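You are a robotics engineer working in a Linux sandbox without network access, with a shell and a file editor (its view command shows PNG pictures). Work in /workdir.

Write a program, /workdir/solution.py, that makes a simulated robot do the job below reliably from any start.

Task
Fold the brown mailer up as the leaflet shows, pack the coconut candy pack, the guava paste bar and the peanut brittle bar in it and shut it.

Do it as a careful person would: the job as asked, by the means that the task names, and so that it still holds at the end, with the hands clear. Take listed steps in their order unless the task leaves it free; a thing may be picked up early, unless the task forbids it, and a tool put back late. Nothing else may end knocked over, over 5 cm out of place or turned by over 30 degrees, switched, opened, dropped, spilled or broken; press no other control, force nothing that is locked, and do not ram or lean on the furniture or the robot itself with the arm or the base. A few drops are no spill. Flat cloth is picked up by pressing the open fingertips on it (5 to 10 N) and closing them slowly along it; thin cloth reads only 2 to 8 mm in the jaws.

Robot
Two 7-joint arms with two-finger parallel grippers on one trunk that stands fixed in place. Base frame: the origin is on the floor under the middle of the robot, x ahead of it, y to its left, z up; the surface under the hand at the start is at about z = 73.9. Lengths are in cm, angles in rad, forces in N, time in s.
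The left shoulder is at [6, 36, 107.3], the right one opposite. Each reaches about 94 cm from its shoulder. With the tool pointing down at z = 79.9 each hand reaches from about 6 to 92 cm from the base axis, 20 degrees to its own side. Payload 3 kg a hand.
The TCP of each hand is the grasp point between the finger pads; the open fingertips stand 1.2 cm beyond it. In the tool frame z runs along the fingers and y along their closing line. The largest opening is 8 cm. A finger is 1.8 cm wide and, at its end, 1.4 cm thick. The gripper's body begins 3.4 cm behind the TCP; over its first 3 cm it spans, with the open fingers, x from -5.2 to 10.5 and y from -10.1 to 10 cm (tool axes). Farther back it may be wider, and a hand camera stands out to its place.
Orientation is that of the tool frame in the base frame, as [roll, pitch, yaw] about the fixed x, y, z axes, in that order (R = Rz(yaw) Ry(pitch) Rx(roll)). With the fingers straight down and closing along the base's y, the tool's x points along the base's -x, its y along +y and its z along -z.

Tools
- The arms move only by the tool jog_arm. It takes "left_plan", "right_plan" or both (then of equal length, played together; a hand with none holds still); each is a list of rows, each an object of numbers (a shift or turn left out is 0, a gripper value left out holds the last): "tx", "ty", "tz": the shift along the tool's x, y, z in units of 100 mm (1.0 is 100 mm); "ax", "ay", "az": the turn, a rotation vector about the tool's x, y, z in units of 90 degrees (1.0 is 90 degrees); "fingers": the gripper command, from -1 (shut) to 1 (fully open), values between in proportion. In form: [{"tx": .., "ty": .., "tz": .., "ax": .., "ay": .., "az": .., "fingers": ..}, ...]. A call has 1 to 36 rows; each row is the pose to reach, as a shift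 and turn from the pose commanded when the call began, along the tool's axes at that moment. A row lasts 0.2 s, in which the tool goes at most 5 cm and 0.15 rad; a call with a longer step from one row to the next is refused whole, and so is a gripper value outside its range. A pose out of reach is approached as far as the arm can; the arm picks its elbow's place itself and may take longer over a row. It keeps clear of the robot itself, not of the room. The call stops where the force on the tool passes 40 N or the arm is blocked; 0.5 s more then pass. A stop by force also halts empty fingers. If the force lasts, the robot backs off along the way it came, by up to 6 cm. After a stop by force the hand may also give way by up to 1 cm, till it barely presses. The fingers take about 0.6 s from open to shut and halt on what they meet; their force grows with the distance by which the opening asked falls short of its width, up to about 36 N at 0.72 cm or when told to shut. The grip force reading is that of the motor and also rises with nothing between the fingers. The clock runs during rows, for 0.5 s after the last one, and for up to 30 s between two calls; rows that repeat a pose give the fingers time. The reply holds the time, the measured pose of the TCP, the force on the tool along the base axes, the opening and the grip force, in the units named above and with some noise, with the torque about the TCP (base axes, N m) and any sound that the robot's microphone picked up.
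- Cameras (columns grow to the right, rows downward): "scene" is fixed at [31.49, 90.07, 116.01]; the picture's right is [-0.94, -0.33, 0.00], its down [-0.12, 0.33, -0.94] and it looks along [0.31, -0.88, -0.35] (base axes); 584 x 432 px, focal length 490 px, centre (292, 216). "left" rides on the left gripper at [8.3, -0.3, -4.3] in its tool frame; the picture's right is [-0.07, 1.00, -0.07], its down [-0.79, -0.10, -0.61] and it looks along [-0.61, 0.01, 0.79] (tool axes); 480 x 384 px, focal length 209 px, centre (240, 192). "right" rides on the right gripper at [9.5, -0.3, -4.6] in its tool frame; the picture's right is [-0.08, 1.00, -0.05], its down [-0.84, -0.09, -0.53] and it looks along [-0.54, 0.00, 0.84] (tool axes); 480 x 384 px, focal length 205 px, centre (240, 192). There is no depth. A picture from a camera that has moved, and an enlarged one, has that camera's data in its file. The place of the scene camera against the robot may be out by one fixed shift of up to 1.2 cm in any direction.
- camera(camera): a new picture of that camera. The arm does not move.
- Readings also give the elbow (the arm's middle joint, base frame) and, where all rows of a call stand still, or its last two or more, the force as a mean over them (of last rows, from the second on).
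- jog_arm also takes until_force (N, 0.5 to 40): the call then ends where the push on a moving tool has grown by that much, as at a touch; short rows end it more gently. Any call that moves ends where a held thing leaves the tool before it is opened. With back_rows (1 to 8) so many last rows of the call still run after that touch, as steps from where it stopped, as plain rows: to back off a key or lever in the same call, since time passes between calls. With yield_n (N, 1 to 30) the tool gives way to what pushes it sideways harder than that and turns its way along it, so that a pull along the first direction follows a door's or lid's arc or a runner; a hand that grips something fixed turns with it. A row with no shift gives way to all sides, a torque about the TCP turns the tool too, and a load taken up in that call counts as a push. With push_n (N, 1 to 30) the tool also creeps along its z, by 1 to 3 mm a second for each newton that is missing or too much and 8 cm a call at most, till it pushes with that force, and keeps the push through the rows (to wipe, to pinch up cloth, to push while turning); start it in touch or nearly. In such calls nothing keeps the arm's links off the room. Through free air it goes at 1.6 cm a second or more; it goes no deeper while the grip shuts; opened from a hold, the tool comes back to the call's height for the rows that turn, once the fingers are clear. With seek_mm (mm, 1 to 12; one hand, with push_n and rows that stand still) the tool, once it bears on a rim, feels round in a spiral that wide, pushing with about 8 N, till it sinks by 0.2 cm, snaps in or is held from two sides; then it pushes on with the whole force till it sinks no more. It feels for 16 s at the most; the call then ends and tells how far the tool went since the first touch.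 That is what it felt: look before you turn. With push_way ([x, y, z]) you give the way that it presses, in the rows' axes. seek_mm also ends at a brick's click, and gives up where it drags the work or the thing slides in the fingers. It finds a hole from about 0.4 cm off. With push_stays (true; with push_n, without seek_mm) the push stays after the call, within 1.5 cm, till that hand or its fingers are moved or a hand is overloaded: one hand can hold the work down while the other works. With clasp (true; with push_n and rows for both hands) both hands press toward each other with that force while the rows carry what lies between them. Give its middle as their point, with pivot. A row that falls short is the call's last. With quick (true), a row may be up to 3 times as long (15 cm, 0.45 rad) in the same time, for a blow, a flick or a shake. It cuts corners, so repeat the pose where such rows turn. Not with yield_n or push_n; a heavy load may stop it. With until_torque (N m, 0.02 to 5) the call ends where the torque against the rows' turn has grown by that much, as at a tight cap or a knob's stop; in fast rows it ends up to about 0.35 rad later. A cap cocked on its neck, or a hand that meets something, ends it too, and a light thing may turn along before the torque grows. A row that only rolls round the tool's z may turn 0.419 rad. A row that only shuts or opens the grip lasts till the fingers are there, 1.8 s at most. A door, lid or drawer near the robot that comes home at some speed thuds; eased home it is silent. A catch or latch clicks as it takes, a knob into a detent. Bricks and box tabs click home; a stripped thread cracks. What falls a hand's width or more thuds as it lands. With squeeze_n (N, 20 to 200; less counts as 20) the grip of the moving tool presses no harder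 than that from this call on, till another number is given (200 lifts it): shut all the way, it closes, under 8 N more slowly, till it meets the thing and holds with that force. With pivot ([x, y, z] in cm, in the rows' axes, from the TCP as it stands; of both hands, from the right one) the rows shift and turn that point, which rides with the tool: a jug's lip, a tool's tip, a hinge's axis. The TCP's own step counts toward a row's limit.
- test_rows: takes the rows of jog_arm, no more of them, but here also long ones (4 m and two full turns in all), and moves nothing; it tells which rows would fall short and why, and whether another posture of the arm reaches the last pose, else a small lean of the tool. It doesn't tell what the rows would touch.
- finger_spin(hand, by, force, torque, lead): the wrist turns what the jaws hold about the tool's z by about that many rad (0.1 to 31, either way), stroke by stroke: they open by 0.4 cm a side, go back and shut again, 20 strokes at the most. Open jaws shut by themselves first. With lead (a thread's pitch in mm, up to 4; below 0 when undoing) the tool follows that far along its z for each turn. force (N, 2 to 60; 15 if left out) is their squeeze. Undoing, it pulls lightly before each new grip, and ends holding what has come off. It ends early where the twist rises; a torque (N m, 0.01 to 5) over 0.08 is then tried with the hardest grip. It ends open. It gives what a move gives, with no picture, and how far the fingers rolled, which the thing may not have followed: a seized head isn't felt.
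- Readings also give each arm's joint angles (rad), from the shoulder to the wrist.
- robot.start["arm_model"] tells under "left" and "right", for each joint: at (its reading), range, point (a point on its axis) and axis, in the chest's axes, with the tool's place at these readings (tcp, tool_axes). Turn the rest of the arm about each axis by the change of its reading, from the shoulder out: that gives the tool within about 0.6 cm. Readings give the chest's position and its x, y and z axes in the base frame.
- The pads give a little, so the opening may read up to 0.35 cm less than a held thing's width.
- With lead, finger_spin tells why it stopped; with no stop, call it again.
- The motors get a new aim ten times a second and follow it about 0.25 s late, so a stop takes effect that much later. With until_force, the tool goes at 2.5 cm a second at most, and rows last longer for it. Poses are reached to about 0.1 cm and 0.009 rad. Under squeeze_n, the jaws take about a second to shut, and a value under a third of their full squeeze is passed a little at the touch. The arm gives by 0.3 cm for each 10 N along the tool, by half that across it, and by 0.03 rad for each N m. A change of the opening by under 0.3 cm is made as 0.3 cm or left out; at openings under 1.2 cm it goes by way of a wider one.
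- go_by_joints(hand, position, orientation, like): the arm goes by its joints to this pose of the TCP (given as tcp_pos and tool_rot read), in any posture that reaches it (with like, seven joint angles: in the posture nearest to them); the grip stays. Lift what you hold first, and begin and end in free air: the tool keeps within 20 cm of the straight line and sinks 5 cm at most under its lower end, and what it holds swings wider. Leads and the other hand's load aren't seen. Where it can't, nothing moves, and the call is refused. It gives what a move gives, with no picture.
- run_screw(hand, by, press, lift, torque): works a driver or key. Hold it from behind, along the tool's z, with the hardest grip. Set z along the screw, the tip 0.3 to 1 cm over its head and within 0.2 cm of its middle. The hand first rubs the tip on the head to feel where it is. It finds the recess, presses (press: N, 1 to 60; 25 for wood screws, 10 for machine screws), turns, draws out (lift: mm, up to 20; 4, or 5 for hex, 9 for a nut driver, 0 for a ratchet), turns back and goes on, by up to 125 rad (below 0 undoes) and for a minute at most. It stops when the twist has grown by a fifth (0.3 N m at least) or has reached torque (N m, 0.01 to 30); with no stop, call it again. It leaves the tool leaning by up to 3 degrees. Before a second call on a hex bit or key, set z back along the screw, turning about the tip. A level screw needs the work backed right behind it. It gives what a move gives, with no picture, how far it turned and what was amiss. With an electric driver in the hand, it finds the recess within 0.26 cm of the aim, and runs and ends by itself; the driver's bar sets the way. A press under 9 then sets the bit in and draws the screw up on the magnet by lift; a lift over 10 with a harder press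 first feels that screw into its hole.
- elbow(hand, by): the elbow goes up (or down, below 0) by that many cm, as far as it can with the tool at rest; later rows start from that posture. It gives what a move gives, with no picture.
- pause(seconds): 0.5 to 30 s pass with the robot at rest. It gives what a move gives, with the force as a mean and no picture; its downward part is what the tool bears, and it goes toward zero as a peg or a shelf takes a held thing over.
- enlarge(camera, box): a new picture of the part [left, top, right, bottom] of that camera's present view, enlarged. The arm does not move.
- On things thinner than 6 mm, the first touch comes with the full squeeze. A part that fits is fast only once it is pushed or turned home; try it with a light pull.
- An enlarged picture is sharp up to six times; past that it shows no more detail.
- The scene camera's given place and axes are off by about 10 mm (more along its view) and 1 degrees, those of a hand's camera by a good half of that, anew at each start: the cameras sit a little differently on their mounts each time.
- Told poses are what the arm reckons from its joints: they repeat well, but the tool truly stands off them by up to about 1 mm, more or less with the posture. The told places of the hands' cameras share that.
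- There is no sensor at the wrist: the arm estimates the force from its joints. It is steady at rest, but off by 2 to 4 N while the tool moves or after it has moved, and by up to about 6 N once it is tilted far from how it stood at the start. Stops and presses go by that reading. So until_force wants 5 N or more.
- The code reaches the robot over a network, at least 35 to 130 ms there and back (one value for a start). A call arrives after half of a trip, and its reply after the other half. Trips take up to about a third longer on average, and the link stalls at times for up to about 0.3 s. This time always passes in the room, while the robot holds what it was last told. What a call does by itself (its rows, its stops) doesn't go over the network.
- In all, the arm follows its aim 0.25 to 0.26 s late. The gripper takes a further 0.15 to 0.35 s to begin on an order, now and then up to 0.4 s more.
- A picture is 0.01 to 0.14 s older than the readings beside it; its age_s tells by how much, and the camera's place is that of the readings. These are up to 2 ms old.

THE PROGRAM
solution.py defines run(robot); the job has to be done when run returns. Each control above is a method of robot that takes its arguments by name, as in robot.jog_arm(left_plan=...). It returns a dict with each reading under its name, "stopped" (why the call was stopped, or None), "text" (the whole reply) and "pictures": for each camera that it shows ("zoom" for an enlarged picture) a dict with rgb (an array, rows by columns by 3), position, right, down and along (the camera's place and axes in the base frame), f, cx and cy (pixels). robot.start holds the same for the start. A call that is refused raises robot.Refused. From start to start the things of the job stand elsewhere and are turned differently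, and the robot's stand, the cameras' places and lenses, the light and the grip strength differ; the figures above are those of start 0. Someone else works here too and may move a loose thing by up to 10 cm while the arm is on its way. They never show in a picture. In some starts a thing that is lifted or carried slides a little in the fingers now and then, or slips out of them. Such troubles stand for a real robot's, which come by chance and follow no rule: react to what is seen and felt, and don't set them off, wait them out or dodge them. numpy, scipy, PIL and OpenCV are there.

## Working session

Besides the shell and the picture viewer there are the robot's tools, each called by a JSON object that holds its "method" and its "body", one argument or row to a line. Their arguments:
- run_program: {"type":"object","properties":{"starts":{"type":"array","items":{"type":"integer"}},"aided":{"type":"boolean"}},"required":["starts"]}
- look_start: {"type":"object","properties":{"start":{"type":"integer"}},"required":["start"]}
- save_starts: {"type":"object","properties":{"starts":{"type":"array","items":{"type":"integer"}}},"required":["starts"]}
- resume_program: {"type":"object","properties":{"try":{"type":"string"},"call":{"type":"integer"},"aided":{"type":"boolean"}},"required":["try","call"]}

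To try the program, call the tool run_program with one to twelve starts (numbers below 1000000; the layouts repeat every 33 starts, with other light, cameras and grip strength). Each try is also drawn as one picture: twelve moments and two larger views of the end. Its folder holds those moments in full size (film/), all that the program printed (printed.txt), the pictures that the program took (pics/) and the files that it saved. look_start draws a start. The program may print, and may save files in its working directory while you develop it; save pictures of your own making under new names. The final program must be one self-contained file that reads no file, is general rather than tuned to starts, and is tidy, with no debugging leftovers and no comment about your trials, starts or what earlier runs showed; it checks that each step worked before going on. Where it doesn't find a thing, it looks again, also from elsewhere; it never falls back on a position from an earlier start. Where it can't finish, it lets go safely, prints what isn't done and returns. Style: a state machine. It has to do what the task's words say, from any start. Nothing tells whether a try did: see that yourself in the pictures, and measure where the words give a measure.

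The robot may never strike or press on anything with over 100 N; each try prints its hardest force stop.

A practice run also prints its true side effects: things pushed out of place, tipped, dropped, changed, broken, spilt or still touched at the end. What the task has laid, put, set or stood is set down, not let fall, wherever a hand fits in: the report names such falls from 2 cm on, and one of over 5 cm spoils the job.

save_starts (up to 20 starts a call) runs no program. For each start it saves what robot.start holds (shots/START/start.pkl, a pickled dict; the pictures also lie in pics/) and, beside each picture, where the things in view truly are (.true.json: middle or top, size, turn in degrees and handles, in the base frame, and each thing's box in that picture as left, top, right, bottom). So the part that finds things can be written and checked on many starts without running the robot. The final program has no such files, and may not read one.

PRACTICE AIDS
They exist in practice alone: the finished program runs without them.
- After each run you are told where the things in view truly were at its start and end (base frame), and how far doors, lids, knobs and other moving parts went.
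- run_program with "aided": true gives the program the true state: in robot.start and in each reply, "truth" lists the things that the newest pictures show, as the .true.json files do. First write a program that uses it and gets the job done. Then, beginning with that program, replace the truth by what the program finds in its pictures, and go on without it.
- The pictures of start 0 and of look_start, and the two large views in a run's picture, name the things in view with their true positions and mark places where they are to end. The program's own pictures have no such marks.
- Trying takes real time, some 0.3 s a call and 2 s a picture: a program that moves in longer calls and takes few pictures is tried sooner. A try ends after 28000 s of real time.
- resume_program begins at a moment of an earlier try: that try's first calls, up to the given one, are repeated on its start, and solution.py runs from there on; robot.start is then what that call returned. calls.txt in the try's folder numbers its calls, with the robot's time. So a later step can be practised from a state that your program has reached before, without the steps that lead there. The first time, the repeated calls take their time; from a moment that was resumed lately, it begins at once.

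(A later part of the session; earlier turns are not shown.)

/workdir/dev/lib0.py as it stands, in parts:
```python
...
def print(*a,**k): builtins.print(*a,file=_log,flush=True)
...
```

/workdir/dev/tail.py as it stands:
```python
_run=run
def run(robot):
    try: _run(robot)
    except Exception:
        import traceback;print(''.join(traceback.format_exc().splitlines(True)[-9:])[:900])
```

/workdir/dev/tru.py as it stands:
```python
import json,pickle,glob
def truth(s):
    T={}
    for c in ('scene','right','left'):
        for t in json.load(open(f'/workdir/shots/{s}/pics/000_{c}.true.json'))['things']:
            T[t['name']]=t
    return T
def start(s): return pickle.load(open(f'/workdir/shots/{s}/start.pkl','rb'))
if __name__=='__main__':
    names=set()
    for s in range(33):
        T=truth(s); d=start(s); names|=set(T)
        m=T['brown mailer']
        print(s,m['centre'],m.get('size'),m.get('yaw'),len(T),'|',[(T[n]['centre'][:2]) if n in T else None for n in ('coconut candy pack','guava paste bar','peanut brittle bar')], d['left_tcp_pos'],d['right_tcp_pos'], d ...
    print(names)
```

```bash
cd /workdir && ls && ls dev && cat dev/mk.sh dev/last.sh && cat dev/lib0.py dev/lib1.py
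```

```text
dev
pics
runs
shots
solution.py
start0
tmp
blankposes.pkl
e1.py
e10.py
e11.py
e12.py
e13.py
e14.py
e15.py
e16.py
e17.py
e18.py
e19.py
e2.py
e20.py
e21.py
e3.py
e4.py
e5.py
e6.py
e7.py
e8.py
e9.py
geo.py
handview.py
kin.py
last.sh
lib0.py
lib1.py
lib2.py
mk.sh
mont.py
rect.py
t1.py
tail.py
topview.py
tru.py
#!/bin/bash
cd /workdir; cat dev/lib0.py dev/lib1.py dev/lib2.py dev/$1.py dev/tail.py > solution.py
#!/bin/bash
# usage: last.sh [cols] [scale]
d=$(ls -d /workdir/runs/*/ | sort -V | tail -1); echo $d; cat $d/log.txt
ls $d/pics/*_zoom.png >/dev/null 2>&1 && python3 /workdir/dev/mont.py /workdir/tmp/a.png ${1:-3} ${2:-0.8} $d/pics/*_zoom.png
date
import numpy as np, pickle, json, time
from scipy.spatial.transform import Rotation as Rot, Slerp
np.set_printoptions(precision=2,suppress=True,linewidth=200)
HANDS=('left','right')
def unit(v):
    v=np.asarray(v,float); return v/np.linalg.norm(v)
def pose(p,R):
    T=np.eye(4);T[:3,:3]=R;T[:3,3]=p;return T
def rot(axis,deg): return Rot.from_rotvec(unit(axis)*np.radians(deg)).as_matrix()
def frame(z,x):
    z=unit(z);x=np.asarray(x,float);x=unit(x-z*(x@z));return np.column_stack([x,np.cross(z,x),z])
def blend(A,B,s):
    r=Rot.from_matrix(A[:3,:3].T@B[:3,:3]).as_rotvec()
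    return pose(A[:3,3]*(1-s)+B[:3,3]*s,A[:3,:3]@Rot.from_rotvec(r*s).as_matrix())
def gap(A,B): return np.linalg.norm(A[:3,3]-B[:3,3]),Rot.from_matrix(A[:3,:3].T@B[:3,:3]).magnitude()
def shifted(T,d):
    T=T.copy();T[:3,3]+=d;return T
def at(p,R,local=(0,0,1.2)):
    return pose(np.asarray(p,float)-R@np.asarray(local,float),R)
class Arms:
    def __init__(s,robot):
        s.robot=robot; s.last=robot.start
        if 'left_tcp_pos' not in s.last: s.last=robot.pause(seconds=0.5)
        s.cmd={h:s.meas(h) for h in HANDS}
    def meas(s,h): return pose(s.last[h+'_tcp_pos'],Rot.from_euler('xyz',s.last[h+'_tool_rot']).as_matrix())
    def force(s,h): return np.array(s.last[h+'_ft_force'])
    def rows(s,h,path,grip=None):
        I=np.linalg.inv(s.cmd[h]);out=[]
        for i,T in enumerate(path):
            D=I@T;r=Rot.from_matrix(D[:3,:3]).as_rotvec()/(np.pi/2)
            d=dict(zip(('tx','ty','tz','ax','ay','az'),map(float,[*D[:3,3]/10,*r])))
            if grip is not None:d['fingers']=float(np.clip((np.interp(i+1,[0,len(path)],grip) if isinstance(grip,tuple) else grip)/4-1,-1,1))
            out.append(d)
        return out
    def move(s,left=None,right=None,step=3.0,turn=0.14,grip={},**kw):
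        way={h:([w] if isinstance(w,np.ndarray) else list(w)) for h,w in (('left',left),('right',right)) if w is not None}
        n=max(len(w) for w in way.values())
        way={h:[s.cmd[h]]+w+[w[-1]]*(n-len(w)) for h,w in way.items()}
        path={h:[] for h in way}
        for i in range(n):
            k=max(max(int(np.ceil(d/step-1e-6)),int(np.ceil(a/turn-1e-6)),1) for d,a in (gap(w[i],w[i+1]) for w in way.values()))
            for h,w in way.items(): path[h]+=[blend(w[i],w[i+1],(j+1)/k) for j in range(k)]
        N=len(next(iter(path.values())))
        for i in range(0,N,36):
            s.last=r=s.robot.jog_arm(**{h+'_plan':s.rows(h,p[i:i+36],grip.get(h)) for h,p in path.items()},**kw)
            extra={k:v for k,v in r.items() if k not in('text','truth','pictures','t','stopped','stops so far') and not k.startswith(('left_','right_','chest','stopped in')) and 'joints allow' not in k}
            if extra: print('   EXTRA',extra)
            for h,p in path.items(): s.cmd[h]=p[i:i+36][-1]
            far=[k for k in r if 'out of reach' in k]
            if r['stopped'] and 'left the tool' in r['stopped']:
                print('   (left the tool)');row=int(r['stopped'].split('row ')[1].split()[0])
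                for h in path: s.cmd[h]=s.meas(h)
                return s.move(**{h:p[i+row-1:] for h,p in path.items()},grip={h:g[1] if isinstance(g,tuple) else g for h,g in grip.items()},**kw)
            if r['stopped'] or far or 'push_n' in kw:
                if r['stopped'] or far: 
                    print('   STOP',r['stopped'],far)
                    if 'until_force' not in kw and 'push_n' not in kw: raise RuntimeError('stopped')
                for h in path: s.cmd[h]=s.meas(h)
                return False
        return True
    def sync(s,*hs):
        for h in hs or HANDS: s.cmd[h]=s.meas(h)
    def grip(s,**g):
        return s.move(**{h:s.cmd[h] for h in g},grip=g)
def tru(r): return {t['name'].replace('brown mailer ',''):t for t in r['truth']}
def boxframe(r):
    m=tru(r)['brown mailer']
    return pose([m['centre'][0],m['centre'][1],m['foot_top_z'][0]],rot([0,0,1],m['yaw']))
def ab(n): return ''.join(w[0] for w in n.split()).upper() if n!='lid' else 'lid'
def angles(r):
    T=tru(r);m=T.get('brown mailer',{})
    return ' '.join(f"{ab(n)}={t['now']:.0f}" for n,t in sorted(T.items()) if abs(t.get('now',0))>.6)+f" | {m.get('centre')} yaw {m.get('yaw')} tilt {m.get('tilt')}"
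class Dev(Arms):
    def __init__(s,robot,B=None):
        super().__init__(robot); s.B=boxframe(s.last) if B is None else B
    def tip(s,h): return (np.linalg.inv(s.B)@s.meas(h)@[0,0,1.2,1])[:3]
    def rep(s,tag,hs=HANDS):
        print(tag,*[f"{h[0]} {s.tip(h)} F{(s.B[:3,:3].T@s.force(h)).round(1)} w{s.last[h+'_width']}" for h in hs],angles(s.last),flush=True)
    def P(s,p,R,local=(0,0,1.2)): return s.B@at(p,R,local)
    def snap(s,c=(0,3,5),r=22,cam='scene'):
        if not hasattr(s,'sc'): s.sc=(s.robot.start['pictures'].get('scene') or s.robot.camera(camera='scene')['pictures']['scene'])
        p=s.sc;d=(s.B@[*c,1])[:3]-p['position'];z=d@p['along'];u=d@p['right']/z*p['f']+p['cx'];v=d@p['down']/z*p['f']+p['cy'];k=r/z*p['f']
        return s.robot.enlarge(camera='scene',box=[int(max(0,u-k)),int(max(0,v-k*.74)),int(min(584,u+k)),int(min(432,v+k*.74))])
DOWN=frame([0,0,-1],[0,-1,0])
import builtins
_log=open('log.txt','w')
def print(*a,**k): builtins.print(*a,file=_log,flush=True)
def press(A,h,n):
    A.move(**{h:[A.cmd[h]]*4},push_n=n,push_stays=True,push_way=list(map(float,A.cmd[h][:3,:3].T@[0,0,-1])))
def release(A,h,up=2):
    A.move(**{h:shifted(A.cmd[h],[0,0,up])});A.sync(h)
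def yaw(a): return rot([0,0,1],a)@DOWN
MX=np.diag([-1.,1,1,1]);MY=np.diag([1.,-1,1,1])
X_,Y_,Z_=np.eye(3)
OTHER={'left':'right','right':'left'}
REF={'front wall':(0,-5.65),'back wall':(0,5.65),'left outer wall':(-9.82,0),'right outer wall':(9.82,0)}
FLAT={'left inner wall':(-18.02,0),'right inner wall':(18.02,0),'left wall top':(-17.33,0),'right wall top':(17.33,0),'lid':(0,13.15)}
def fitbox(r,z):
    T=tru(r);m=T['brown mailer'];a=[(0,0)];b=[m['centre'][:2]]
    for n,p in {**REF,**FLAT}.items():
        if n in T and (n in REF or abs(T[n]['pivot'][2]-m['centre'][2])<.25): a.append(p);b.append(T[n]['pivot'][:2])
    a=np.array(a,float);b=np.array(b);A0=a-a.mean(0);B0=b-b.mean(0)
    t=np.degrees(np.arctan2((A0[:,0]*B0[:,1]-A0[:,1]*B0[:,0]).sum(),(A0*B0).sum())) if len(a)>2 else m['yaw']
    t=m['yaw']+np.clip((t-m['yaw']+180)%360-180,-.5,.5)
    R=rot(Z_,t);return pose([*(b.mean(0)-R[:2,:2]@a.mean(0)),z],R)
class D2(Dev):
    def __init__(s,robot,z=None):
        super().__init__(robot);s.seen={}
        if z: s.B=fitbox(s.last,z)
    def look(s): s.B=fitbox(s.last,s.B[2,3])
    def H(s,h,p,R,local=(0,0,1.2)):
        T=at(p,R,local);return s.B@(T if h=='right' else MX@T@MY)
    def go(s,h,path,w=None,**k): return s.move(**{h:path},grip={} if w is None else {h:w},**k)
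    def up(s,h,d): s.go(h,shifted(s.cmd[h],[0,0,d]))
    def wait(s,t): s.last=s.robot.pause(seconds=t)
    def rep(s,tag,hs=HANDS):
        T=tru(s.last);m=T.get('brown mailer');o=''
        if m:
            D=np.linalg.inv(s.B)@fitbox(s.last,m['centre'][2]-.15);o=f"| {D[:3,3].round(1)} {np.degrees(np.arctan2(D[1,0],D[0,0])):.1f} t{m['tilt']}"
        ch=[]
        for n,t in sorted(T.items()):
            if 'now' in t and abs(t['now']-s.seen.get(n,0))>1.2: ch.append(f"{ab(n)}={t['now']:.0f}");s.seen[n]=t['now']
        snd=[v for k,v in s.last.items() if 'sound' in k or 'heard' in k]
        print(tag,*[f"{h[0]}{s.tip(h).round(1)}F{(s.B[:3,:3].T@s.force(h)).round().astype(int)}" for h in hs],*ch,o,*snd)
def touch(A,h,p,R):
    A.go(h,A.H(h,[*p,1.5],R));A.go(h,[A.H(h,[*p,.5],R),A.H(h,[*p,-.25],R)],step=.4);z=A.tip(h)[2]+.01;A.up(h,1);return z
def align(A,G):
    R=yaw(90);c=np.array([14.75+.86+.15,5.8+1.33+.15])
    A.move(right=A.H('right',[*c,4],R),left=A.H('left',[*c*[1,-1],4],R),grip={'left':0,'right':0})
    zs=[touch(A,'right',c+.5,R),touch(A,'left',(c+.5)*[1,-1],R)];print('z',zs,A.B[2,3]+np.mean(zs));A.B[2,3]+=np.mean(zs)
    def both(d,z): return dict(right=A.H('right',[*c+d,z],R),left=A.H('left',[*(c+d)*[1,-1],z],R))
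    A.move(**both(.5,.08),step=.5);A.move(**both(0,.08));A.rep('in')
    B0=A.B;G=pose([G[0],G[1],B0[2,3]],rot(Z_,G[2]));W=[]
    for s in np.linspace(0,1,6)[1:]: A.B=blend(B0,G,s);W.append(both(0,.08))
    A.move(**{h:[w[h] for w in W] for h in HANDS},step=1.2);A.rep('moved')
    A.move(**{h:[both(.4,.1)[h],both(.4,4)[h]] for h in HANDS});A.look()
def front(A,h,x,a,L,tilt,w,dz=.15):
    t=np.radians(a);n=dz-.15
    return A.H(h,[x,-5.65-L*np.cos(t)+n*np.sin(t),.15+L*np.sin(t)+n*np.cos(t)],rot(X_,tilt)@yaw(90),(0,w/2,1.2))
def liftfront(A):
    RL=rot(X_,-8)@rot(Y_,8)@yaw(180);X=5
    A.move(left=A.H('left',[3,4,2],RL),right=[A.H('right',[15,-10,4],yaw(90)),front(A,'right',X,0,8.1,3,8,2)],grip={'right':8})
    A.go('left',[A.H('left',[3,4,.9],RL),A.H('left',[3,4,-.1],RL)],step=.35);A.rep('press')
    F=lambda a,L,t,dz=.09:front(A,'right',X,a,L,t,8,dz)
    A.go('right',[F(0,8.1,3),F(0,7.1,3)],step=.7);A.rep('pre')
    A.go('right',[F(a,7.05,3-.35*a) for a in (4,8,12,17,22,28)]);A.rep('up');A.wait(2)
    A.go('right',[F(28,8.3,0),F(14,8.3,3),F(0,8.1,3,.12)],step=1.5);A.rep('off')
    A.go('right',[F(0,7.3,3,.12),F(10,7.2,5),F(20,7.0,12),F(30,6.6,22),F(42,6,32),F(55,5.2,35)]);A.rep('under')
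    A.go('right',front(A,'right',X,55,5.2,35,0));A.go('right',[A.cmd['right']],0);A.rep('pinch');print(A.last['right_width'])
def flip(A):
    X=5;RL=rot(Y_,10)@yaw(180)
    A.go('left',[shifted(A.cmd['left'],[0,0,2]),A.H('left',[6,21,2],RL)])
    A.go('right',[front(A,'right',X,a,5.2,90-a,0) for a in (67,78,90)]);A.rep('90')
    A.go('left',[A.H('left',[6,21,.9],RL),A.H('left',[6,21,0],RL)],step=.35);A.rep('press')
    def Q(a,c=0): t=np.radians(a);r=11.3-c;return A.H('right',[X,5.65-r*np.cos(t),5.35+r*np.sin(t)],yaw(90))
    A.go('right',[Q(a,.05) for a in range(10,71,10)]);A.rep('70');A.snap((0,8,10),28)
    A.go('right',[Q(80,.25),Q(88,.45)]);A.rep('88')
    A.go('left',[shifted(A.cmd['left'],[0,0,4]),A.H('left',[22,12,22],yaw(150))]);A.rep('free')
    A.go('right',[Q(100,.4),Q(110,.25),Q(120,.1),Q(130)]);A.rep('130')
    A.go('right',[Q(140),Q(150),Q(162)]);A.rep('162');A.snap((0,8,10),28);A.wait(6)
    A.go('right',[Q(a) for a in range(150,89,-15)]);A.rep('90')
    A.go('right',[Q(a) for a in range(75,-1,-15)]);A.rep('0');A.snap((0,8,10),28)
```

```bash
cd /workdir && cat dev/lib2.py && cat dev/e21.py && cat dev/tail.py; tail -5 runs/057_start0/calls.txt
```

```text
def tq(A,h): return f"w{A.last[h+'_width']} T{(A.B[:3,:3].T@A.last[h+'_torque']).round(2)}"
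def scoop(A):
    X=7.5;RH=rot(Y_,15)@yaw(90);W=5.4
    def E(a,t,d=2.4,off=0):
        r=np.radians(a);return A.H('left',[X,-5.65-7.45*np.cos(r)-off,7.45*np.sin(r)],rot(X_,t)@yaw(90),(0,W/2,1.2-d))
    e=(.86,0,1.2)
    A.move(right=A.H('right',[7,1,2],RH,e),left=[A.H('left',[15,-10,4],yaw(90)),shifted(E(0,30,off=1.6),[0,0,4])],grip={'left':W,'right':6})
    A.go('right',[A.H('right',[7,1,.9],RH,e),A.H('right',[7,1,-.3],RH,e)],step=.35);A.look();A.rep('press',['right'])
    A.go('left',[E(0,30,off=1.6),E(0,30),E(12,33),E(24,35),front(A,'left',X,55,4.6,35,0)],step=1);A.rep('in')
    A.go('left',[A.cmd['left']]*8,(W,1.3));A.go('left',[A.cmd['left']],0);A.rep('pinch');print(tq(A,'left'))
def flip(A,hold=10):
    X=7.5;L=4.6;RH=rot(X_,-22)@yaw(180);e=(.86,0,1.2);HP=[5,21]
    A.go('right',[shifted(A.cmd['right'],[0,0,3]),A.H('right',[10,14,4],yaw(135)),A.H('right',[*HP,2],RH,e)],4)
    A.go('left',[front(A,'left',X,a,L,90-a,0) for a in (67,78,90)]);A.rep('90');print(tq(A,'left'))
    A.go('left',shifted(A.cmd['left'],[0,0,-.4]));L=A.tip('left')[2]-.15;A.rep('down',['left'])
    A.go('right',[A.H('right',[*HP,.9],RH,e),A.H('right',[*HP,-.5],RH,e)],step=.35);A.rep('press',['right'])
    def Q(a,c=-.1): t=np.radians(a);r=11.3-c;return A.H('left',[X,5.65-r*np.cos(t),L+.15+r*np.sin(t)],yaw(90))
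    A.go('left',[Q(b) for b in range(10,131,10)]+[Q(137),Q(143),Q(148)]);A.rep('141');print(tq(A,'left'))
    A.wait(hold)
    A.go('left',[Q(a) for a in range(125,79,-15)]);A.rep('80')
    A.go('right',[shifted(A.cmd['right'],[0,0,4]),A.H('right',[24,22,18],yaw(150)),A.H('right',[30,5,20],yaw(90))]);A.rep('free')
    A.go('left',[Q(a) for a in range(70,1,-12)]+[Q(0,0)]);A.rep('0');A.snap((0,8,10),28)
def fear(A,h,a,r=3.3,z=4.6,off=0):
    t=np.radians(a);d=np.array([np.cos(t),np.sin(t)]);n=np.array([d[1],-d[0]])
    return A.H(h,[*([9.49,-5.65]+r*d+(1.02+off)*n),z],yaw(a))
def frontear(A,h,amax=150,hold=5):
    A.go(h,[fear(A,h,0,z=12,off=1.2),fear(A,h,0,off=1.2)]+[fear(A,h,a) for a in range(0,amax+1,15)],0);A.rep('fe',[])
    A.wait(hold);A.go(h,[fear(A,h,a) for a in range(amax-15,59,-15)]+[fear(A,h,60,z=12)]);A.rep('rest',[])
def backear(A,h,hold=5):
    R=rot(X_,10)@rot(Y_,75)@yaw(-90)
    S=lambda x,y,z:A.H(h,[x,y,z],R)
    A.go(h,[A.H(h,[24,0,14],yaw(0)),A.H(h,[22,5,10],rot(Y_,35)@yaw(-60)),S(19,10.6,6),S(16,10.6,4.3),S(13.2,10.6,4.3)],0)
    A.go(h,[S(*p,4.3) for p in ((13,7),(12.5,4.3),(11.3,2.5),(9.8,1.6))],step=1);A.rep('be',[h])
    A.go(h,[S(*p,4.3) for p in ((9.2,2.3),(8,2.7),(7,3.6))],step=1);A.rep('be',[h])
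    A.wait(hold);A.go(h,[S(8,2.5,4.3),S(9.6,2,4.3),S(16,2,4.5),S(20,2,10)],step=1.5);A.rep('rest',[])
def about(A,T,p,axis,deg):
    R=rot(axis,deg);return A.B@pose(np.array(p)-R@p,R)@np.linalg.inv(A.B)@T
def side(A,h):
    o=OTHER[h];sg=1 if h=='right' else -1;T0=A.cmd[o]
    S=lambda x,z,t,w=0:A.H(h,[x,0,z],rot(Y_,t)@yaw(0),(0,w/2+1.33,1.2))
    U=lambda x,z:A.H(h,[x,-3.6,z],rot(Y_,45)@yaw(-90),(.86,0,1.2))
    A.go(h,[U(27,9),U(27,2.7)],0)
    A.go(o,shifted(T0,[0,0,6]),step=1)
    A.go(h,[U(23.5,2.7)],step=1)
    A.move(**{o:T0,h:U(22.8,4.5)},step=1)
    A.go(h,[U(21,7.5),U(18.8,9.8)],step=1);A.rep('up',[h])
    A.go(h,[S(*p) for p in ((18,10,50),(14,10.4,50),(9.8,10.6,45),(7.2,10.2,25),(5.2,8.8,5))],step=1);A.rep('s',[h])
def roll(A,h):
    G=lambda xo,w,z:A.H(h,[xo-w/2,0,z],yaw(0))
    for w in (2,4,5.6): A.go(h,G(5.6+w,w,8.6),w)
    A.rep('open',[h])
    A.go(h,[G(10.8,5.6,7),G(10.3,5.6,5),G(10.3,5.6,3.8)],step=.8);A.rep('down',[h])
    for w in (4,2.8,2,1.4,1.0,.6):
        A.go(h,G(10.0 if w>.9 else 9.8,w,3.8),w);A.rep(f'w{w} '+tq(A,h),[h])
def park(A,h,c,ang,to,ang2):
    z=A.B[2,3]
    W=lambda p,a,dz:at([*p,z+dz],rot(Z_,a)@frame([0,0,-1],[-1,0,0]))
    A.go(h,[shifted(A.cmd[h],[0,-6 if h=='right' else 6,4]),W(c,ang,8),W(c,ang,.4)],7.5);A.go(h,[A.cmd[h]],0);print('w',A.last[h+'_width'])
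    A.go(h,[W(c,ang,4),W(to,ang2,4),W(to,ang2,.45)]);A.go(h,[A.cmd[h]],7.5);A.go(h,W(to,ang2,10))

def nudge(A,h):
    R=rot(X_,10)@rot(Y_,60)@yaw(-90)
    S=lambda x,y,z:A.H(h,[x,y,z],R)
    A.go(h,[S(20,8,12),S(19,17,13),S(13.3,17,13)],0);A.go(h,S(13.3,7,14),step=1);A.rep('nudge',[]);A.wait(4)
    A.go(h,S(13.3,12,14),step=.4);A.go(h,S(20,12,14));A.rep('nudged',[])
def U_(A,h,x,z): return A.H(h,[x,-3.6,z],rot(Y_,45)@yaw(-90),(.86,0,1.2))
def precrease(A,h):
    o=OTHER[h];T0=A.cmd[o];U=lambda x,z:U_(A,h,x,z)
    A.go(h,[U(27,9),U(27,2.7)],0)
    A.go(o,shifted(T0,[0,0,6]),step=1)
    A.go(h,[U(23.5,2.7)],step=1)
    A.move(**{o:T0,h:U(22.8,4.5)},step=1)
    A.go(h,[U(21,7.5),U(18.8,9.8),U(17,11)],step=1);A.rep('up',[h]);A.wait(3)
    A.go(h,[U(21,7.5),U(27,5),U(28,14)],step=1.5);A.rep('pre',[h])
def side2(A,h):
    U=lambda x,z:U_(A,h,x,z)
    S=lambda x,z,t,w=0:A.H(h,[x,0,z],rot(Y_,t)@yaw(0),(0,w/2+1.33,1.2))
    A.go(h,[U(28,14),U(28,2.7),U(23,2.7)],0)
    A.go(h,[U(22.8,4.5),U(21,7.5),U(18.8,9.8)],step=1.5);A.rep('up',[h])
    A.go(h,[S(*p) for p in ((18,10,50),(14,10.4,50),(9.8,10.6,45),(7.2,10.2,25),(5.2,8.8,5))],step=1);A.rep('s',[h])
def wt(A,h):
    T=tru(A.last);I=np.linalg.inv(fitbox(A.last,A.B[2,3]))
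    print([(ab(n),T[n]['now'],(I@[*T[n]['pivot'],1])[:3].round(2).tolist()) for n in (h+' outer wall',h+' wall top',h+' inner wall') if n in T])
import cv2
WD=frame([0,0,-1],[-1,0,0])
def survey(A):
    R=rot(Y_,20)@WD
    A.move(left=pose([48,22,112],R),right=pose([48,-28,112],R),step=4.5)
    P=[A.robot.camera(camera=h)['pictures'][h] for h in HANDS]
    pickle.dump((P,A.last.get('truth'),A.robot.start.get('truth')),open('survey.pkl','wb'));return P
def toplane(p,uv,z):
    d=p['along']+np.outer((uv[:,0]+.5-p['cx'])/p['f'],p['right'])+np.outer((uv[:,1]+.5-p['cy'])/p['f'],p['down'])
    return p['position']+d*((z-p['position'][2])/d[:,2])[:,None]
def edge(P,z):
    pts=[]
    for p in P:
        im=cv2.GaussianBlur(p['rgb'],(0,0),1).astype('f');g=((im[...,1]-im[...,0])/(im[...,1]+im[...,0]+10)>.1)
        for u in range(0,480,3):
            c=np.convolve(g[:,u],np.ones(8),'valid')==8
            if c.any() and c.argmax()>2: pts.append(toplane(p,np.array([[u,c.argmax()-.5]]),z)[0,:2])
    pts=np.array(pts);best=None
    for s in np.arange(-.4,.4,.005):
        r=pts[:,0]-s*pts[:,1]
        for x in np.arange(20,45,.2):
            n=(abs(r-x)<.3).sum()
            if best is None or n>best[0]:best=(n,s,x)
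    n,s,x=best;k=abs(pts[:,0]-s*pts[:,1]-x)<.4;s,x=np.polyfit(pts[k,1],pts[k,0],1);print('edge',n,len(pts),s,x);return s,x
def overbend(A,amax=165):
    RH=rot(Y_,15)@yaw(90);e=(.86,0,1.2);P=[16.5,0]
    A.go('right',[A.H('right',[*P,12],RH,e),A.H('right',[*P,2],RH,e)],6)
    A.go('right',[A.H('right',[*P,.9],RH,e),A.H('right',[*P,-.2],RH,e)],step=.2);A.rep('press',['right'])
    A.go('left',[A.cmd['left']],8);A.up('left',6);A.rep('free',[])
    def W(a,r=6.3,off=0):
        t=np.radians(a);n=.15+off
        return A.H('left',[3,-5.65-r*np.cos(t)-n*np.sin(t),.15+r*np.sin(t)-n*np.cos(t)],rot(X_,np.interp(a,[40,110],[35,0]))@yaw(0),(-.86,0,1.2))
    A.go('left',[shifted(W(20,8.5),[0,0,7]),W(20,8.5),W(30,6.8)],0)
    A.go('left',[W(a,6.8 if a<70 else 6.3) for a in range(45,136,15)]);A.rep('135',['left'])
    for a in range(143,amax+1,7): A.go('left',W(a),step=.3);A.rep(str(a),['left'])
    A.wait(5);A.go('left',[W(a) for a in range(150,74,-15)]);A.up('left',5);A.rep('rest',[])
def hold_side(A,h):
    RH=rot(Y_,15)@yaw(90);e=(.86,0,1.2);P=[22,0]
    A.go(h,[A.H(h,[*P,12],RH,e),A.H(h,[*P,2],RH,e)],6)
    A.go(h,[A.H(h,[*P,.9],RH,e),A.H(h,[*P,-.3],RH,e)],step=.2);A.rep('press',[h])
def overback(A,h,amax=160):
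    def W(a,r=6.6,off=0):
        t=np.radians(a);n=.15+off
        return A.H(h,[2,5.65+r*np.cos(t)+n*np.sin(t),.15+r*np.sin(t)-n*np.cos(t)],yaw(180),(-.86,0,1.2))
    A.go(h,[A.H(h,[24,22,22],yaw(150)),W(55,26),W(62,23)],0)
    A.go(h,[W(a,r) for a,r in ((80,22),(95,20),(110,16),(122,11),(128,8),(131,6.6))],step=1.5);A.rep('131',[h])
    for a in range(138,amax+1,6): A.go(h,W(a),step=.2);A.rep(str(a),[h])
    for i in range(3): A.wait(3);A.rep('w',[h])
    A.go(h,[W(a) for a in (150,135)]+[W(a,r) for a,r in ((128,8),(122,11),(110,16),(95,20),(80,22))],step=1.5);A.up(h,6);A.rep('rest',[])
def overfront(A,h,amax=160):
    def W(a,r=6.6,off=0):
        t=np.radians(a);n=.15+off
        return A.H(h,[3,-5.65-r*np.cos(t)-n*np.sin(t),.15+r*np.sin(t)-n*np.cos(t)],rot(X_,np.interp(a,[40,110],[35,0]))@yaw(0),(-.86,0,1.2))
    A.go(h,[A.H(h,[20,0,28],yaw(90)),shifted(W(20,8.5),[0,0,12]),W(20,8.5),W(30,6.8)],0)
    A.go(h,[W(a) for a in range(45,136,15)]);A.rep('135',[h])
    for a in range(141,amax+1,6): A.go(h,W(a),step=.2);A.rep(str(a),[h])
    for i in range(3): A.wait(3);A.rep('w',[h])
    A.go(h,[W(a) for a in range(150,74,-15)]);A.up(h,5);A.rep('rest',[])
def overback(A,h,amax=163):
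    def W(a,r=6.7,off=0):
        t=np.radians(a);n=.15+off
        return A.H(h,[2,5.65+r*np.cos(t)+n*np.sin(t),.15+r*np.sin(t)-n*np.cos(t)],rot(X_,-np.interp(a,[125,145],[12,0]))@yaw(180),(-.86,0,1.2))
    A.go(h,[A.H(h,[24,22,24],yaw(150)),W(50,26),W(58,23)],0)
    A.go(h,[W(a,r) for a,r in ((75,22.5),(90,22.5),(105,22),(118,20),(126,15),(128,11),(128,8),(130,6.7))],step=3);A.rep('131',[h])
    for a in range(139,amax+1,6): A.go(h,W(a),step=.1 if a>140 else .3);A.rep(str(a),[h])
    A.wait(5);A.rep('w',[h])
    A.go(h,[W(a) for a in (150,135)]+[W(a,r) for a,r in ((128,8),(128,11),(126,15),(118,20),(105,22),(85,23),(85,29))],step=3);A.rep('rest',[])
def letgo(A,h):
    A.go(h,[front(A,h,7.5,a,4.9,90-a,0) for a in (78,67,55)]);A.go(h,[A.cmd[h]],4);A.go(h,[front(A,h,7.5,55,10,35,0),A.H(h,[20,-8,18],yaw(90))]);A.rep('free',[])
def repinch(A,h):
    X=7.5;W=5.4
    def E(a,t,d=2.4,off=0):
        r=np.radians(a);return A.H(h,[X,-5.65-7.45*np.cos(r)-off,7.45*np.sin(r)],rot(X_,t)@yaw(90),(0,W/2,1.2-d))
    A.go(h,[A.H(h,[20,5,30],yaw(130)),A.H(h,[16,-14,18],yaw(90)),shifted(E(30,35,off=1),[0,0,5]),E(30,35,off=1)],W)
    A.go(h,[front(A,h,X,55,4.6,35,0)],step=1);A.rep('in',[h])
    A.go(h,[A.cmd[h]]*8,(W,1.3));A.go(h,[A.cmd[h]],0);A.rep('pinch '+tq(A,h),[h])
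    o=OTHER[h];A.go(o,[shifted(A.cmd[o],[0,0,3]),A.H(o,[24,-5,14],yaw(60))],4)
    A.go(h,[front(A,h,X,a,4.6,90-a,0) for a in (67,78,90)]);A.go(h,shifted(A.cmd[h],[0,0,-.4]));A.rep('down',[h])
def fear(A,h,a,r=3.3,z=5.1,off=0,psi=-25):
    t=np.radians(a);d=np.array([np.cos(t),np.sin(t)]);n=np.array([d[1],-d[0]]);q=np.radians(a-psi)
    return A.H(h,[*([9.49,-5.65]+r*d+(.15+.86*abs(np.cos(q))+1.33*abs(np.sin(q))+off)*n),z],yaw(psi))
def backear(A,h,hold=5):
    R=rot(X_,10)@rot(Y_,75)@yaw(-90)
    S=lambda x,y,z:A.H(h,[x,y,z],R)
    A.go(h,[A.H(h,[24,0,14],yaw(-25)),A.H(h,[24,5,10],rot(Y_,35)@yaw(-60)),S(20,12.5,6),S(16,12.5,4.3),S(12.6,12.5,4.3)],0);A.rep('at',[])
    A.go(h,[S(*p,4.3) for p in ((13,7),(12.5,4.3),(11.3,2.5),(9.8,1.6))],step=1);A.rep('be',[h])
    A.go(h,[S(*p,4.3) for p in ((9.2,2.1),(8,2.5),(6.8,3.3))],step=1);A.rep('be',[h])
    A.wait(hold);A.go(h,[S(8,2.3,4.3),S(9.6,1.6,4.3),S(16,1.6,4.5),S(22,2,8)],step=1.5);A.rep('rest',[])
def side(A,h):
    o=OTHER[h];T0=A.cmd[o]
    S=lambda x,z,t,w=0:A.H(h,[x,-1,z],rot(Y_,t)@yaw(0),(0,w/2+1.33,1.2))
    U=lambda x,z:A.H(h,[x,-3.6,z],rot(Y_,45)@yaw(-90),(.86,0,1.2))
    A.go(h,[U(27,9),U(27,2.7)],0)
    A.go(o,shifted(T0,[0,0,6]),step=1);A.rep('lifted',[])
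    A.go(h,[U(23.5,2.7)],step=1)
    A.move(**{o:T0,h:U(22.8,4.5)},step=1);A.rep('down',[])
    A.go(h,[U(21,7.5),U(18.8,9.8)],step=1);A.rep('up',[h])
    for p in ((18,10,50),(14,10.4,50),(9.8,10.6,45),(7.2,10.2,25),(5.2,8.8,5)): A.go(h,S(*p),step=1);A.rep('s',[h])
def roll(A,h):
    G=lambda xo,w,z:A.H(h,[xo-w/2,-1,z],yaw(0))
    for w in (2,4,5.6): A.go(h,G(5.6+w,w,8.6),w)
    A.rep('open',[h])
    A.go(h,[G(10.8,5.6,7),G(10.3,5.6,5),G(10.3,5.6,3.8)],step=.8);A.rep('down',[h])
    for w in (4,2.8,2,1.4,1.0,.6):
        A.go(h,G(10.0 if w>.9 else 9.8,w,3.8),w);A.rep(f'w{w} '+tq(A,h),[h]);wt(A,h)
def backear(A,h,hold=5,amax=155):
    R=rot(X_,10)@rot(Y_,75)@yaw(-90)
    S=lambda x,y,z:A.H(h,[x,y,z],R)
    def E(a,r,z):
        t=np.radians(a);p=np.array([9.49,5.65])+r*np.array([np.cos(t),-np.sin(t)])+.15*np.array([np.sin(t),np.cos(t)])
        return S(p[0]+.2,p[1]+(1.4 if a<=90 else -1.4),z)
    A.go(h,[A.H(h,[24,0,14],yaw(-25)),A.H(h,[24,5,10],rot(Y_,35)@yaw(-60)),S(20,12.5,6),S(16,12.5,4.2),S(12.4,12.5,4.2)],0)
    A.go(h,[E(0,3.8,4.2),E(25,4.4,4.2),E(45,4.6,4.2)],step=1.5);A.rep('45',[h])
    for p in ((60,4.4,4.6),(75,4.1,5.0),(90,3.8,5.4),(105,1.4,5.4),(120,2.6,4.9),(135,3.4,4.4),(amax,3.8,4.2)): A.go(h,E(*p),step=.8);A.rep(str(p[0]),[h])
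    A.wait(hold);A.go(h,[E(130,4,4.2),E(110,4,4.2),S(10.5,.8,4.2),S(16,.8,4.5),S(22,2,8)],step=1.5);A.rep('rest',[])
def side(A,h):
    o=OTHER[h];T0=A.cmd[o]
    S=lambda x,z,t,w=0:A.H(h,[x,-1,z],rot(Y_,t)@yaw(0),(0,w/2+1.33,1.2))
    U=lambda x,z:A.H(h,[x,-3.6,z],rot(Y_,45)@yaw(-90),(.86,0,1.2))
    A.go(h,[U(27,9),U(27,2.7)],0)
    A.go(o,shifted(T0,[0,0,6]),step=1);A.rep('lifted',[])
    A.go(h,[U(23.5,2.7)],step=1)
    A.move(**{o:shifted(T0,[0,0,.7]),h:U(22.8,4.5)},step=1);A.go(o,T0,step=.15);A.rep('down',[o])
    A.go(h,[U(21,7.5),U(18.8,9.8)],step=1);A.rep('up',[h])
    for p in ((18,10,50),(14,10.4,50),(9.8,10.6,45),(7.2,10.2,25),(5.2,8.8,5)): A.go(h,S(*p),step=1);A.rep('s',[h])
def backear(A,h,hold=5,wc=2.2):
    R=rot(X_,15)@rot(Y_,75)@yaw(-90);W=4.6
    S=lambda x,y,z,ly=0:A.H(h,[x,y,z],R,(0,ly,1.2))
    sg=np.sign((R@[0,1,0])[1])
    def E(a,r,z):
        t=np.radians(a);p=np.array([9.49,5.65])+r*np.array([np.cos(t),-np.sin(t)])+.15*np.array([np.sin(t),np.cos(t)])
        return S(p[0]+.2,p[1],z,-sg*(W/2+(1.4 if a<=90 else 0)))
    A.go(h,[A.H(h,[24,0,14],yaw(-25)),A.H(h,[24,5,10],rot(Y_,35)@yaw(-60)),S(20,14.5,7),S(16,14.5,5),S(12.6,14.5,5)],W)
    A.go(h,[E(0,3.8,4),E(25,4.4,4),E(45,4.6,4.2)],step=1.5);A.rep('45',[h])
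    for p in ((60,4.5,4.6),(75,4.3,5.0),(90,4.1,5.2),(105,2.6,5.4),(120,2.6,5.4),(135,2.7,5.3)): A.go(h,E(*p),step=.8);A.rep(str(p[0]),[h])
    ya=6.15
    A.go(h,S(6.7,ya,5.6,sg*W/2));A.rep('in',[h])
    for w in (3.4,wc): A.go(h,[S(6.7,ya,5.6,sg*w/2)],w,step=.2);A.rep('sq '+tq(A,h),[h])
    A.wait(hold)
    for w in (3.4,): A.go(h,[S(6.7,ya,5.6,sg*w/2)],w,step=.2);A.rep('op '+tq(A,h),[h])
    A.go(h,[S(9,ya,5.6,sg*w/2)],step=.8);A.rep('out',[])
    A.go(h,[S(16,ya,5.6,sg*w/2),S(22,2,8)],step=1.5);A.rep('rest',[])
def handover(A,h):
    o=OTHER[h];P=lambda z:A.H(h,[7.6,-5.65,z],yaw(90))
    A.go(h,[A.H(h,[18,-8,15],yaw(45)),P(12),P(5)],4);A.go(h,[A.cmd[h]]*5,(4,1.3));A.go(h,[A.cmd[h]],0);A.rep('pinch '+tq(A,h))
    A.go(o,[A.cmd[o]],4);A.go(o,[shifted(A.cmd[o],[0,0,6]),A.H(o,[20,-8,15],yaw(45))]);A.go(h,shifted(A.cmd[h],[0,0,-.2]),step=.1);A.rep('held',[h])
def side(A,h,rigid=False):
    o=OTHER[h];T0=A.cmd[o]
    S=lambda x,z,t,w=0:A.H(h,[x,-1,z],rot(Y_,t)@yaw(0),(0,w/2+1.33,1.2))
    U=lambda x,z:A.H(h,[x,-3.6,z],rot(Y_,45)@yaw(-90),(.86,0,1.2))
    K=lambda a:about(A,shifted(T0,[0,0,.2]),[0,5.8,0],X_,-a)
    A.go(h,[U(27,9),U(27,2.7)],0)
    A.go(o,[K(a) for a in (5,12,19,26)],step=1);A.rep('lifted',[])
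    A.go(h,[U(23.5,2.7)],step=1)
    A.move(**{o:[K(a) for a in (19,12,5,2)],h:[U(23.3,3.2),U(23.1,3.7),U(22.9,4.2),U(22.8,4.5)]},step=1);A.go(o,T0,step=.15);A.rep('down',[o])
    A.go(h,[U(21,7.5),U(18.8,9.8)],step=1);A.rep('up',[h])
    A.go(h,[S(*p) for p in ((18,10,50),(14,10.4,50),(9.8,10.6,45),(7.2,10.2,25),(5.2,8.8,5))],step=1);A.rep('s',[h])
def roll(A,h):
    G=lambda xo,w,z,t=0:A.H(h,[xo,-1,z],rot(Y_,t)@yaw(0),(0,-w/2,1.2))
    for w in (2,4,5.6): A.go(h,G(5.6+w,w,8.6),w)
    A.go(h,[G(10.8,5.6,7),G(10.3,5.6,5),G(10.3,5.6,3.8)],step=.8);A.rep('down',[h])
    for w in (4,2.8,2,1.4):
        A.go(h,G(10.0,max(w,1.9),3.8,-3),w);A.rep(f'w{w} '+tq(A,h),[h])
    A.go(h,[A.cmd[h]],0)
    for t in (3,8,12,6,0):
        A.go(h,G(9.97,A.last[h+'_width'],3.8,t),turn=.03);A.rep(f't{t} '+tq(A,h),[h])
    A.go(h,[A.cmd[h]],4);A.up(h,6);A.rep('open',[])
def run(robot):
    A=D2(robot,73.885);A.cmd['left'][2,3]-=.2
    A.up('right',7);handover(A,'right');frontear(A,'left');backear(A,'left');side(A,'left');roll(A,'left');A.snap((0,0,8),20)
_run=run
def run(robot):
    try: _run(robot)
    except Exception:
        import traceback;print(''.join(traceback.format_exc().splitlines(True)[-9:])[:900])
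160 328.3 s jog_arm
161 329.5 s jog_arm
162 330.4 s jog_arm
163 330.4 s camera
164 330.5 s enlarge
```

```bash
cd /workdir && ls runs/057_start0 runs/057_start0/pics tmp | head -80; python3 - <<'E'
import sys;sys.path.insert(0,'dev')
from tru import *
for t in truth(0):
    print(t) if not isinstance(truth(0),dict) else print(t,truth(0)[t])
E
```

```text
runs/057_start0:
calls.txt
film
film.png
log.txt
pics
printed.txt
solution.py

runs/057_start0/pics:
208_scene.json
208_scene.png
209_zoom.json
209_zoom.png

tmp:
a.png
b.png
log.txt
sc0.png
sc1.png
sc2.png
top.png
brown mailer {'name': 'brown mailer', 'centre': [54.9, -8.9, 74.0], 'size': [19.6, 11.3, 0.3], 'yaw': -126.0, 'tilt': 0, 'foot_top_z': [73.9, 74.2], 'box': [59, 105, 213, 219]}
coconut candy pack {'name': 'coconut candy pack', 'centre': [55.5, -48.6, 74.7], 'corners': [[50.5, -52.2, 73.9], [55.3, -54.8, 73.9], [60.5, -45.1, 73.9], [55.7, -42.5, 73.9]], 'top_z': 75.5}
brown mailer inside {'name': 'brown mailer inside', 'top': [55.2, -9.1, 74.2], 'size': [15.2, 8.6], 'yaw': -126.0}
guava paste bar {'name': 'guava paste bar', 'centre': [36.4, -34.7, 74.7], 'size': [9.7, 4.6, 1.6], 'yaw': 133.0, 'tilt': 0, 'foot_top_z': [73.9, 75.5]}
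peanut brittle bar {'name': 'peanut brittle bar', 'centre': [47.3, 25.6, 74.6], 'size': [9.9, 4.5, 1.5], 'yaw': -139.0, 'tilt': 0, 'foot_top_z': [73.9, 75.4], 'box': [343, 56, 411, 139]}
brown mailer left front ear {'name': 'brown mailer left front ear', 'centre': [54.4, 6.3, 74.0], 'handles': [[55.8, 7.6, 74.0]], 'moves': 'turns', 'axis': [0.81, -0.58, 0.0], 'pivot': [52.7, 4.4, 74.0], 'now': -0.0, 'shut_open': [90.0, 0.0], 'box': [212, 133, 259, 183]}
brown mailer front wall {'name': 'brown mailer front wall', 'centre': [47.3, -3.4, 74.0], 'moves': 'turns', 'axis': [0.58, 0.81, 0.0], 'pivot': [50.3, -5.6, 74.0], 'now': 0.0, 'shut_open': [90.0, 0.0], 'box': [72, 43, 236, 172]}
brown mailer left outer wall {'name': 'brown mailer left outer wall', 'centre': [62.8, 2.2, 74.0], 'moves': 'turns', 'axis': [0.81, -0.58, 0.0], 'pivot': [60.6, -0.9, 74.0], 'now': -0.0, 'shut_open': [90.0, 0.0], 'box': [185, 172, 253, 232]}
brown mailer left wall top {'name': 'brown mailer left wall top', 'centre': [65.2, 5.5, 74.0], 'moves': 'turns', 'axis': [0.81, -0.58, 0.0], 'pivot': [65.0, 5.2, 74.0], 'now': 0.0, 'shut_open': [90.0, 0.0], 'box': [222, 192, 255, 232]}
brown mailer left inner wall {'name': 'brown mailer left inner wall', 'centre': [67.6, 8.8, 74.0], 'handles': [[69.3, 11.1, 74.0]], 'moves': 'turns', 'axis': [0.81, -0.58, 0.0], 'pivot': [65.4, 5.8, 74.0], 'now': 0.0, 'shut_open': [90.0, 0.0], 'box': [225, 194, 286, 242]}
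brown mailer right front ear {'name': 'brown mailer right front ear', 'centre': [40.4, -13.2, 74.0], 'handles': [[39.5, -15.0, 74.0]], 'moves': 'turns', 'axis': [-0.81, 0.58, 0.0], 'pivot': [41.7, -11.0, 74.0], 'now': -0.0, 'shut_open': [90.0, 0.0], 'box': [19, 29, 81, 105]}
brown mailer right inner wall {'name': 'brown mailer right inner wall', 'centre': [42.2, -26.5, 74.0], 'handles': [[40.5, -28.9, 74.0]], 'moves': 'turns', 'axis': [-0.81, 0.58, 0.0], 'pivot': [44.4, -23.5, 74.0], 'now': 0.0, 'shut_open': [90.0, 0.0]}
brown mailer right wall top {'name': 'brown mailer right wall top', 'centre': [44.6, -23.2, 74.0], 'moves': 'turns', 'axis': [-0.81, 0.58, 0.0], 'pivot': [44.8, -22.9, 74.0], 'now': 0.0, 'shut_open': [90.0, 0.0]}
brown mailer right back ear {'name': 'brown mailer right back ear', 'centre': [55.4, -24.0, 74.0], 'handles': [[54.0, -25.4, 74.0]], 'moves': 'turns', 'axis': [-0.81, 0.58, 0.0], 'pivot': [57.0, -22.1, 74.0], 'now': 0.0, 'shut_open': [90.0, 0.0], 'box': [17, 163, 61, 208]}
brown mailer left back ear {'name': 'brown mailer left back ear', 'centre': [69.4, -4.5, 74.0], 'handles': [[70.2, -2.7, 74.0]], 'moves': 'turns', 'axis': [0.81, -0.58, 0.0], 'pivot': [68.1, -6.7, 74.0], 'now': 0.0, 'shut_open': [90.0, 0.0], 'box': [168, 219, 207, 245]}
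brown mailer right outer wall {'name': 'brown mailer right outer wall', 'centre': [47.0, -19.9, 74.0], 'moves': 'turns', 'axis': [-0.81, 0.58, 0.0], 'pivot': [49.2, -16.8, 74.0], 'now': -0.0, 'shut_open': [90.0, 0.0], 'box': [0, 72, 69, 175]}
```

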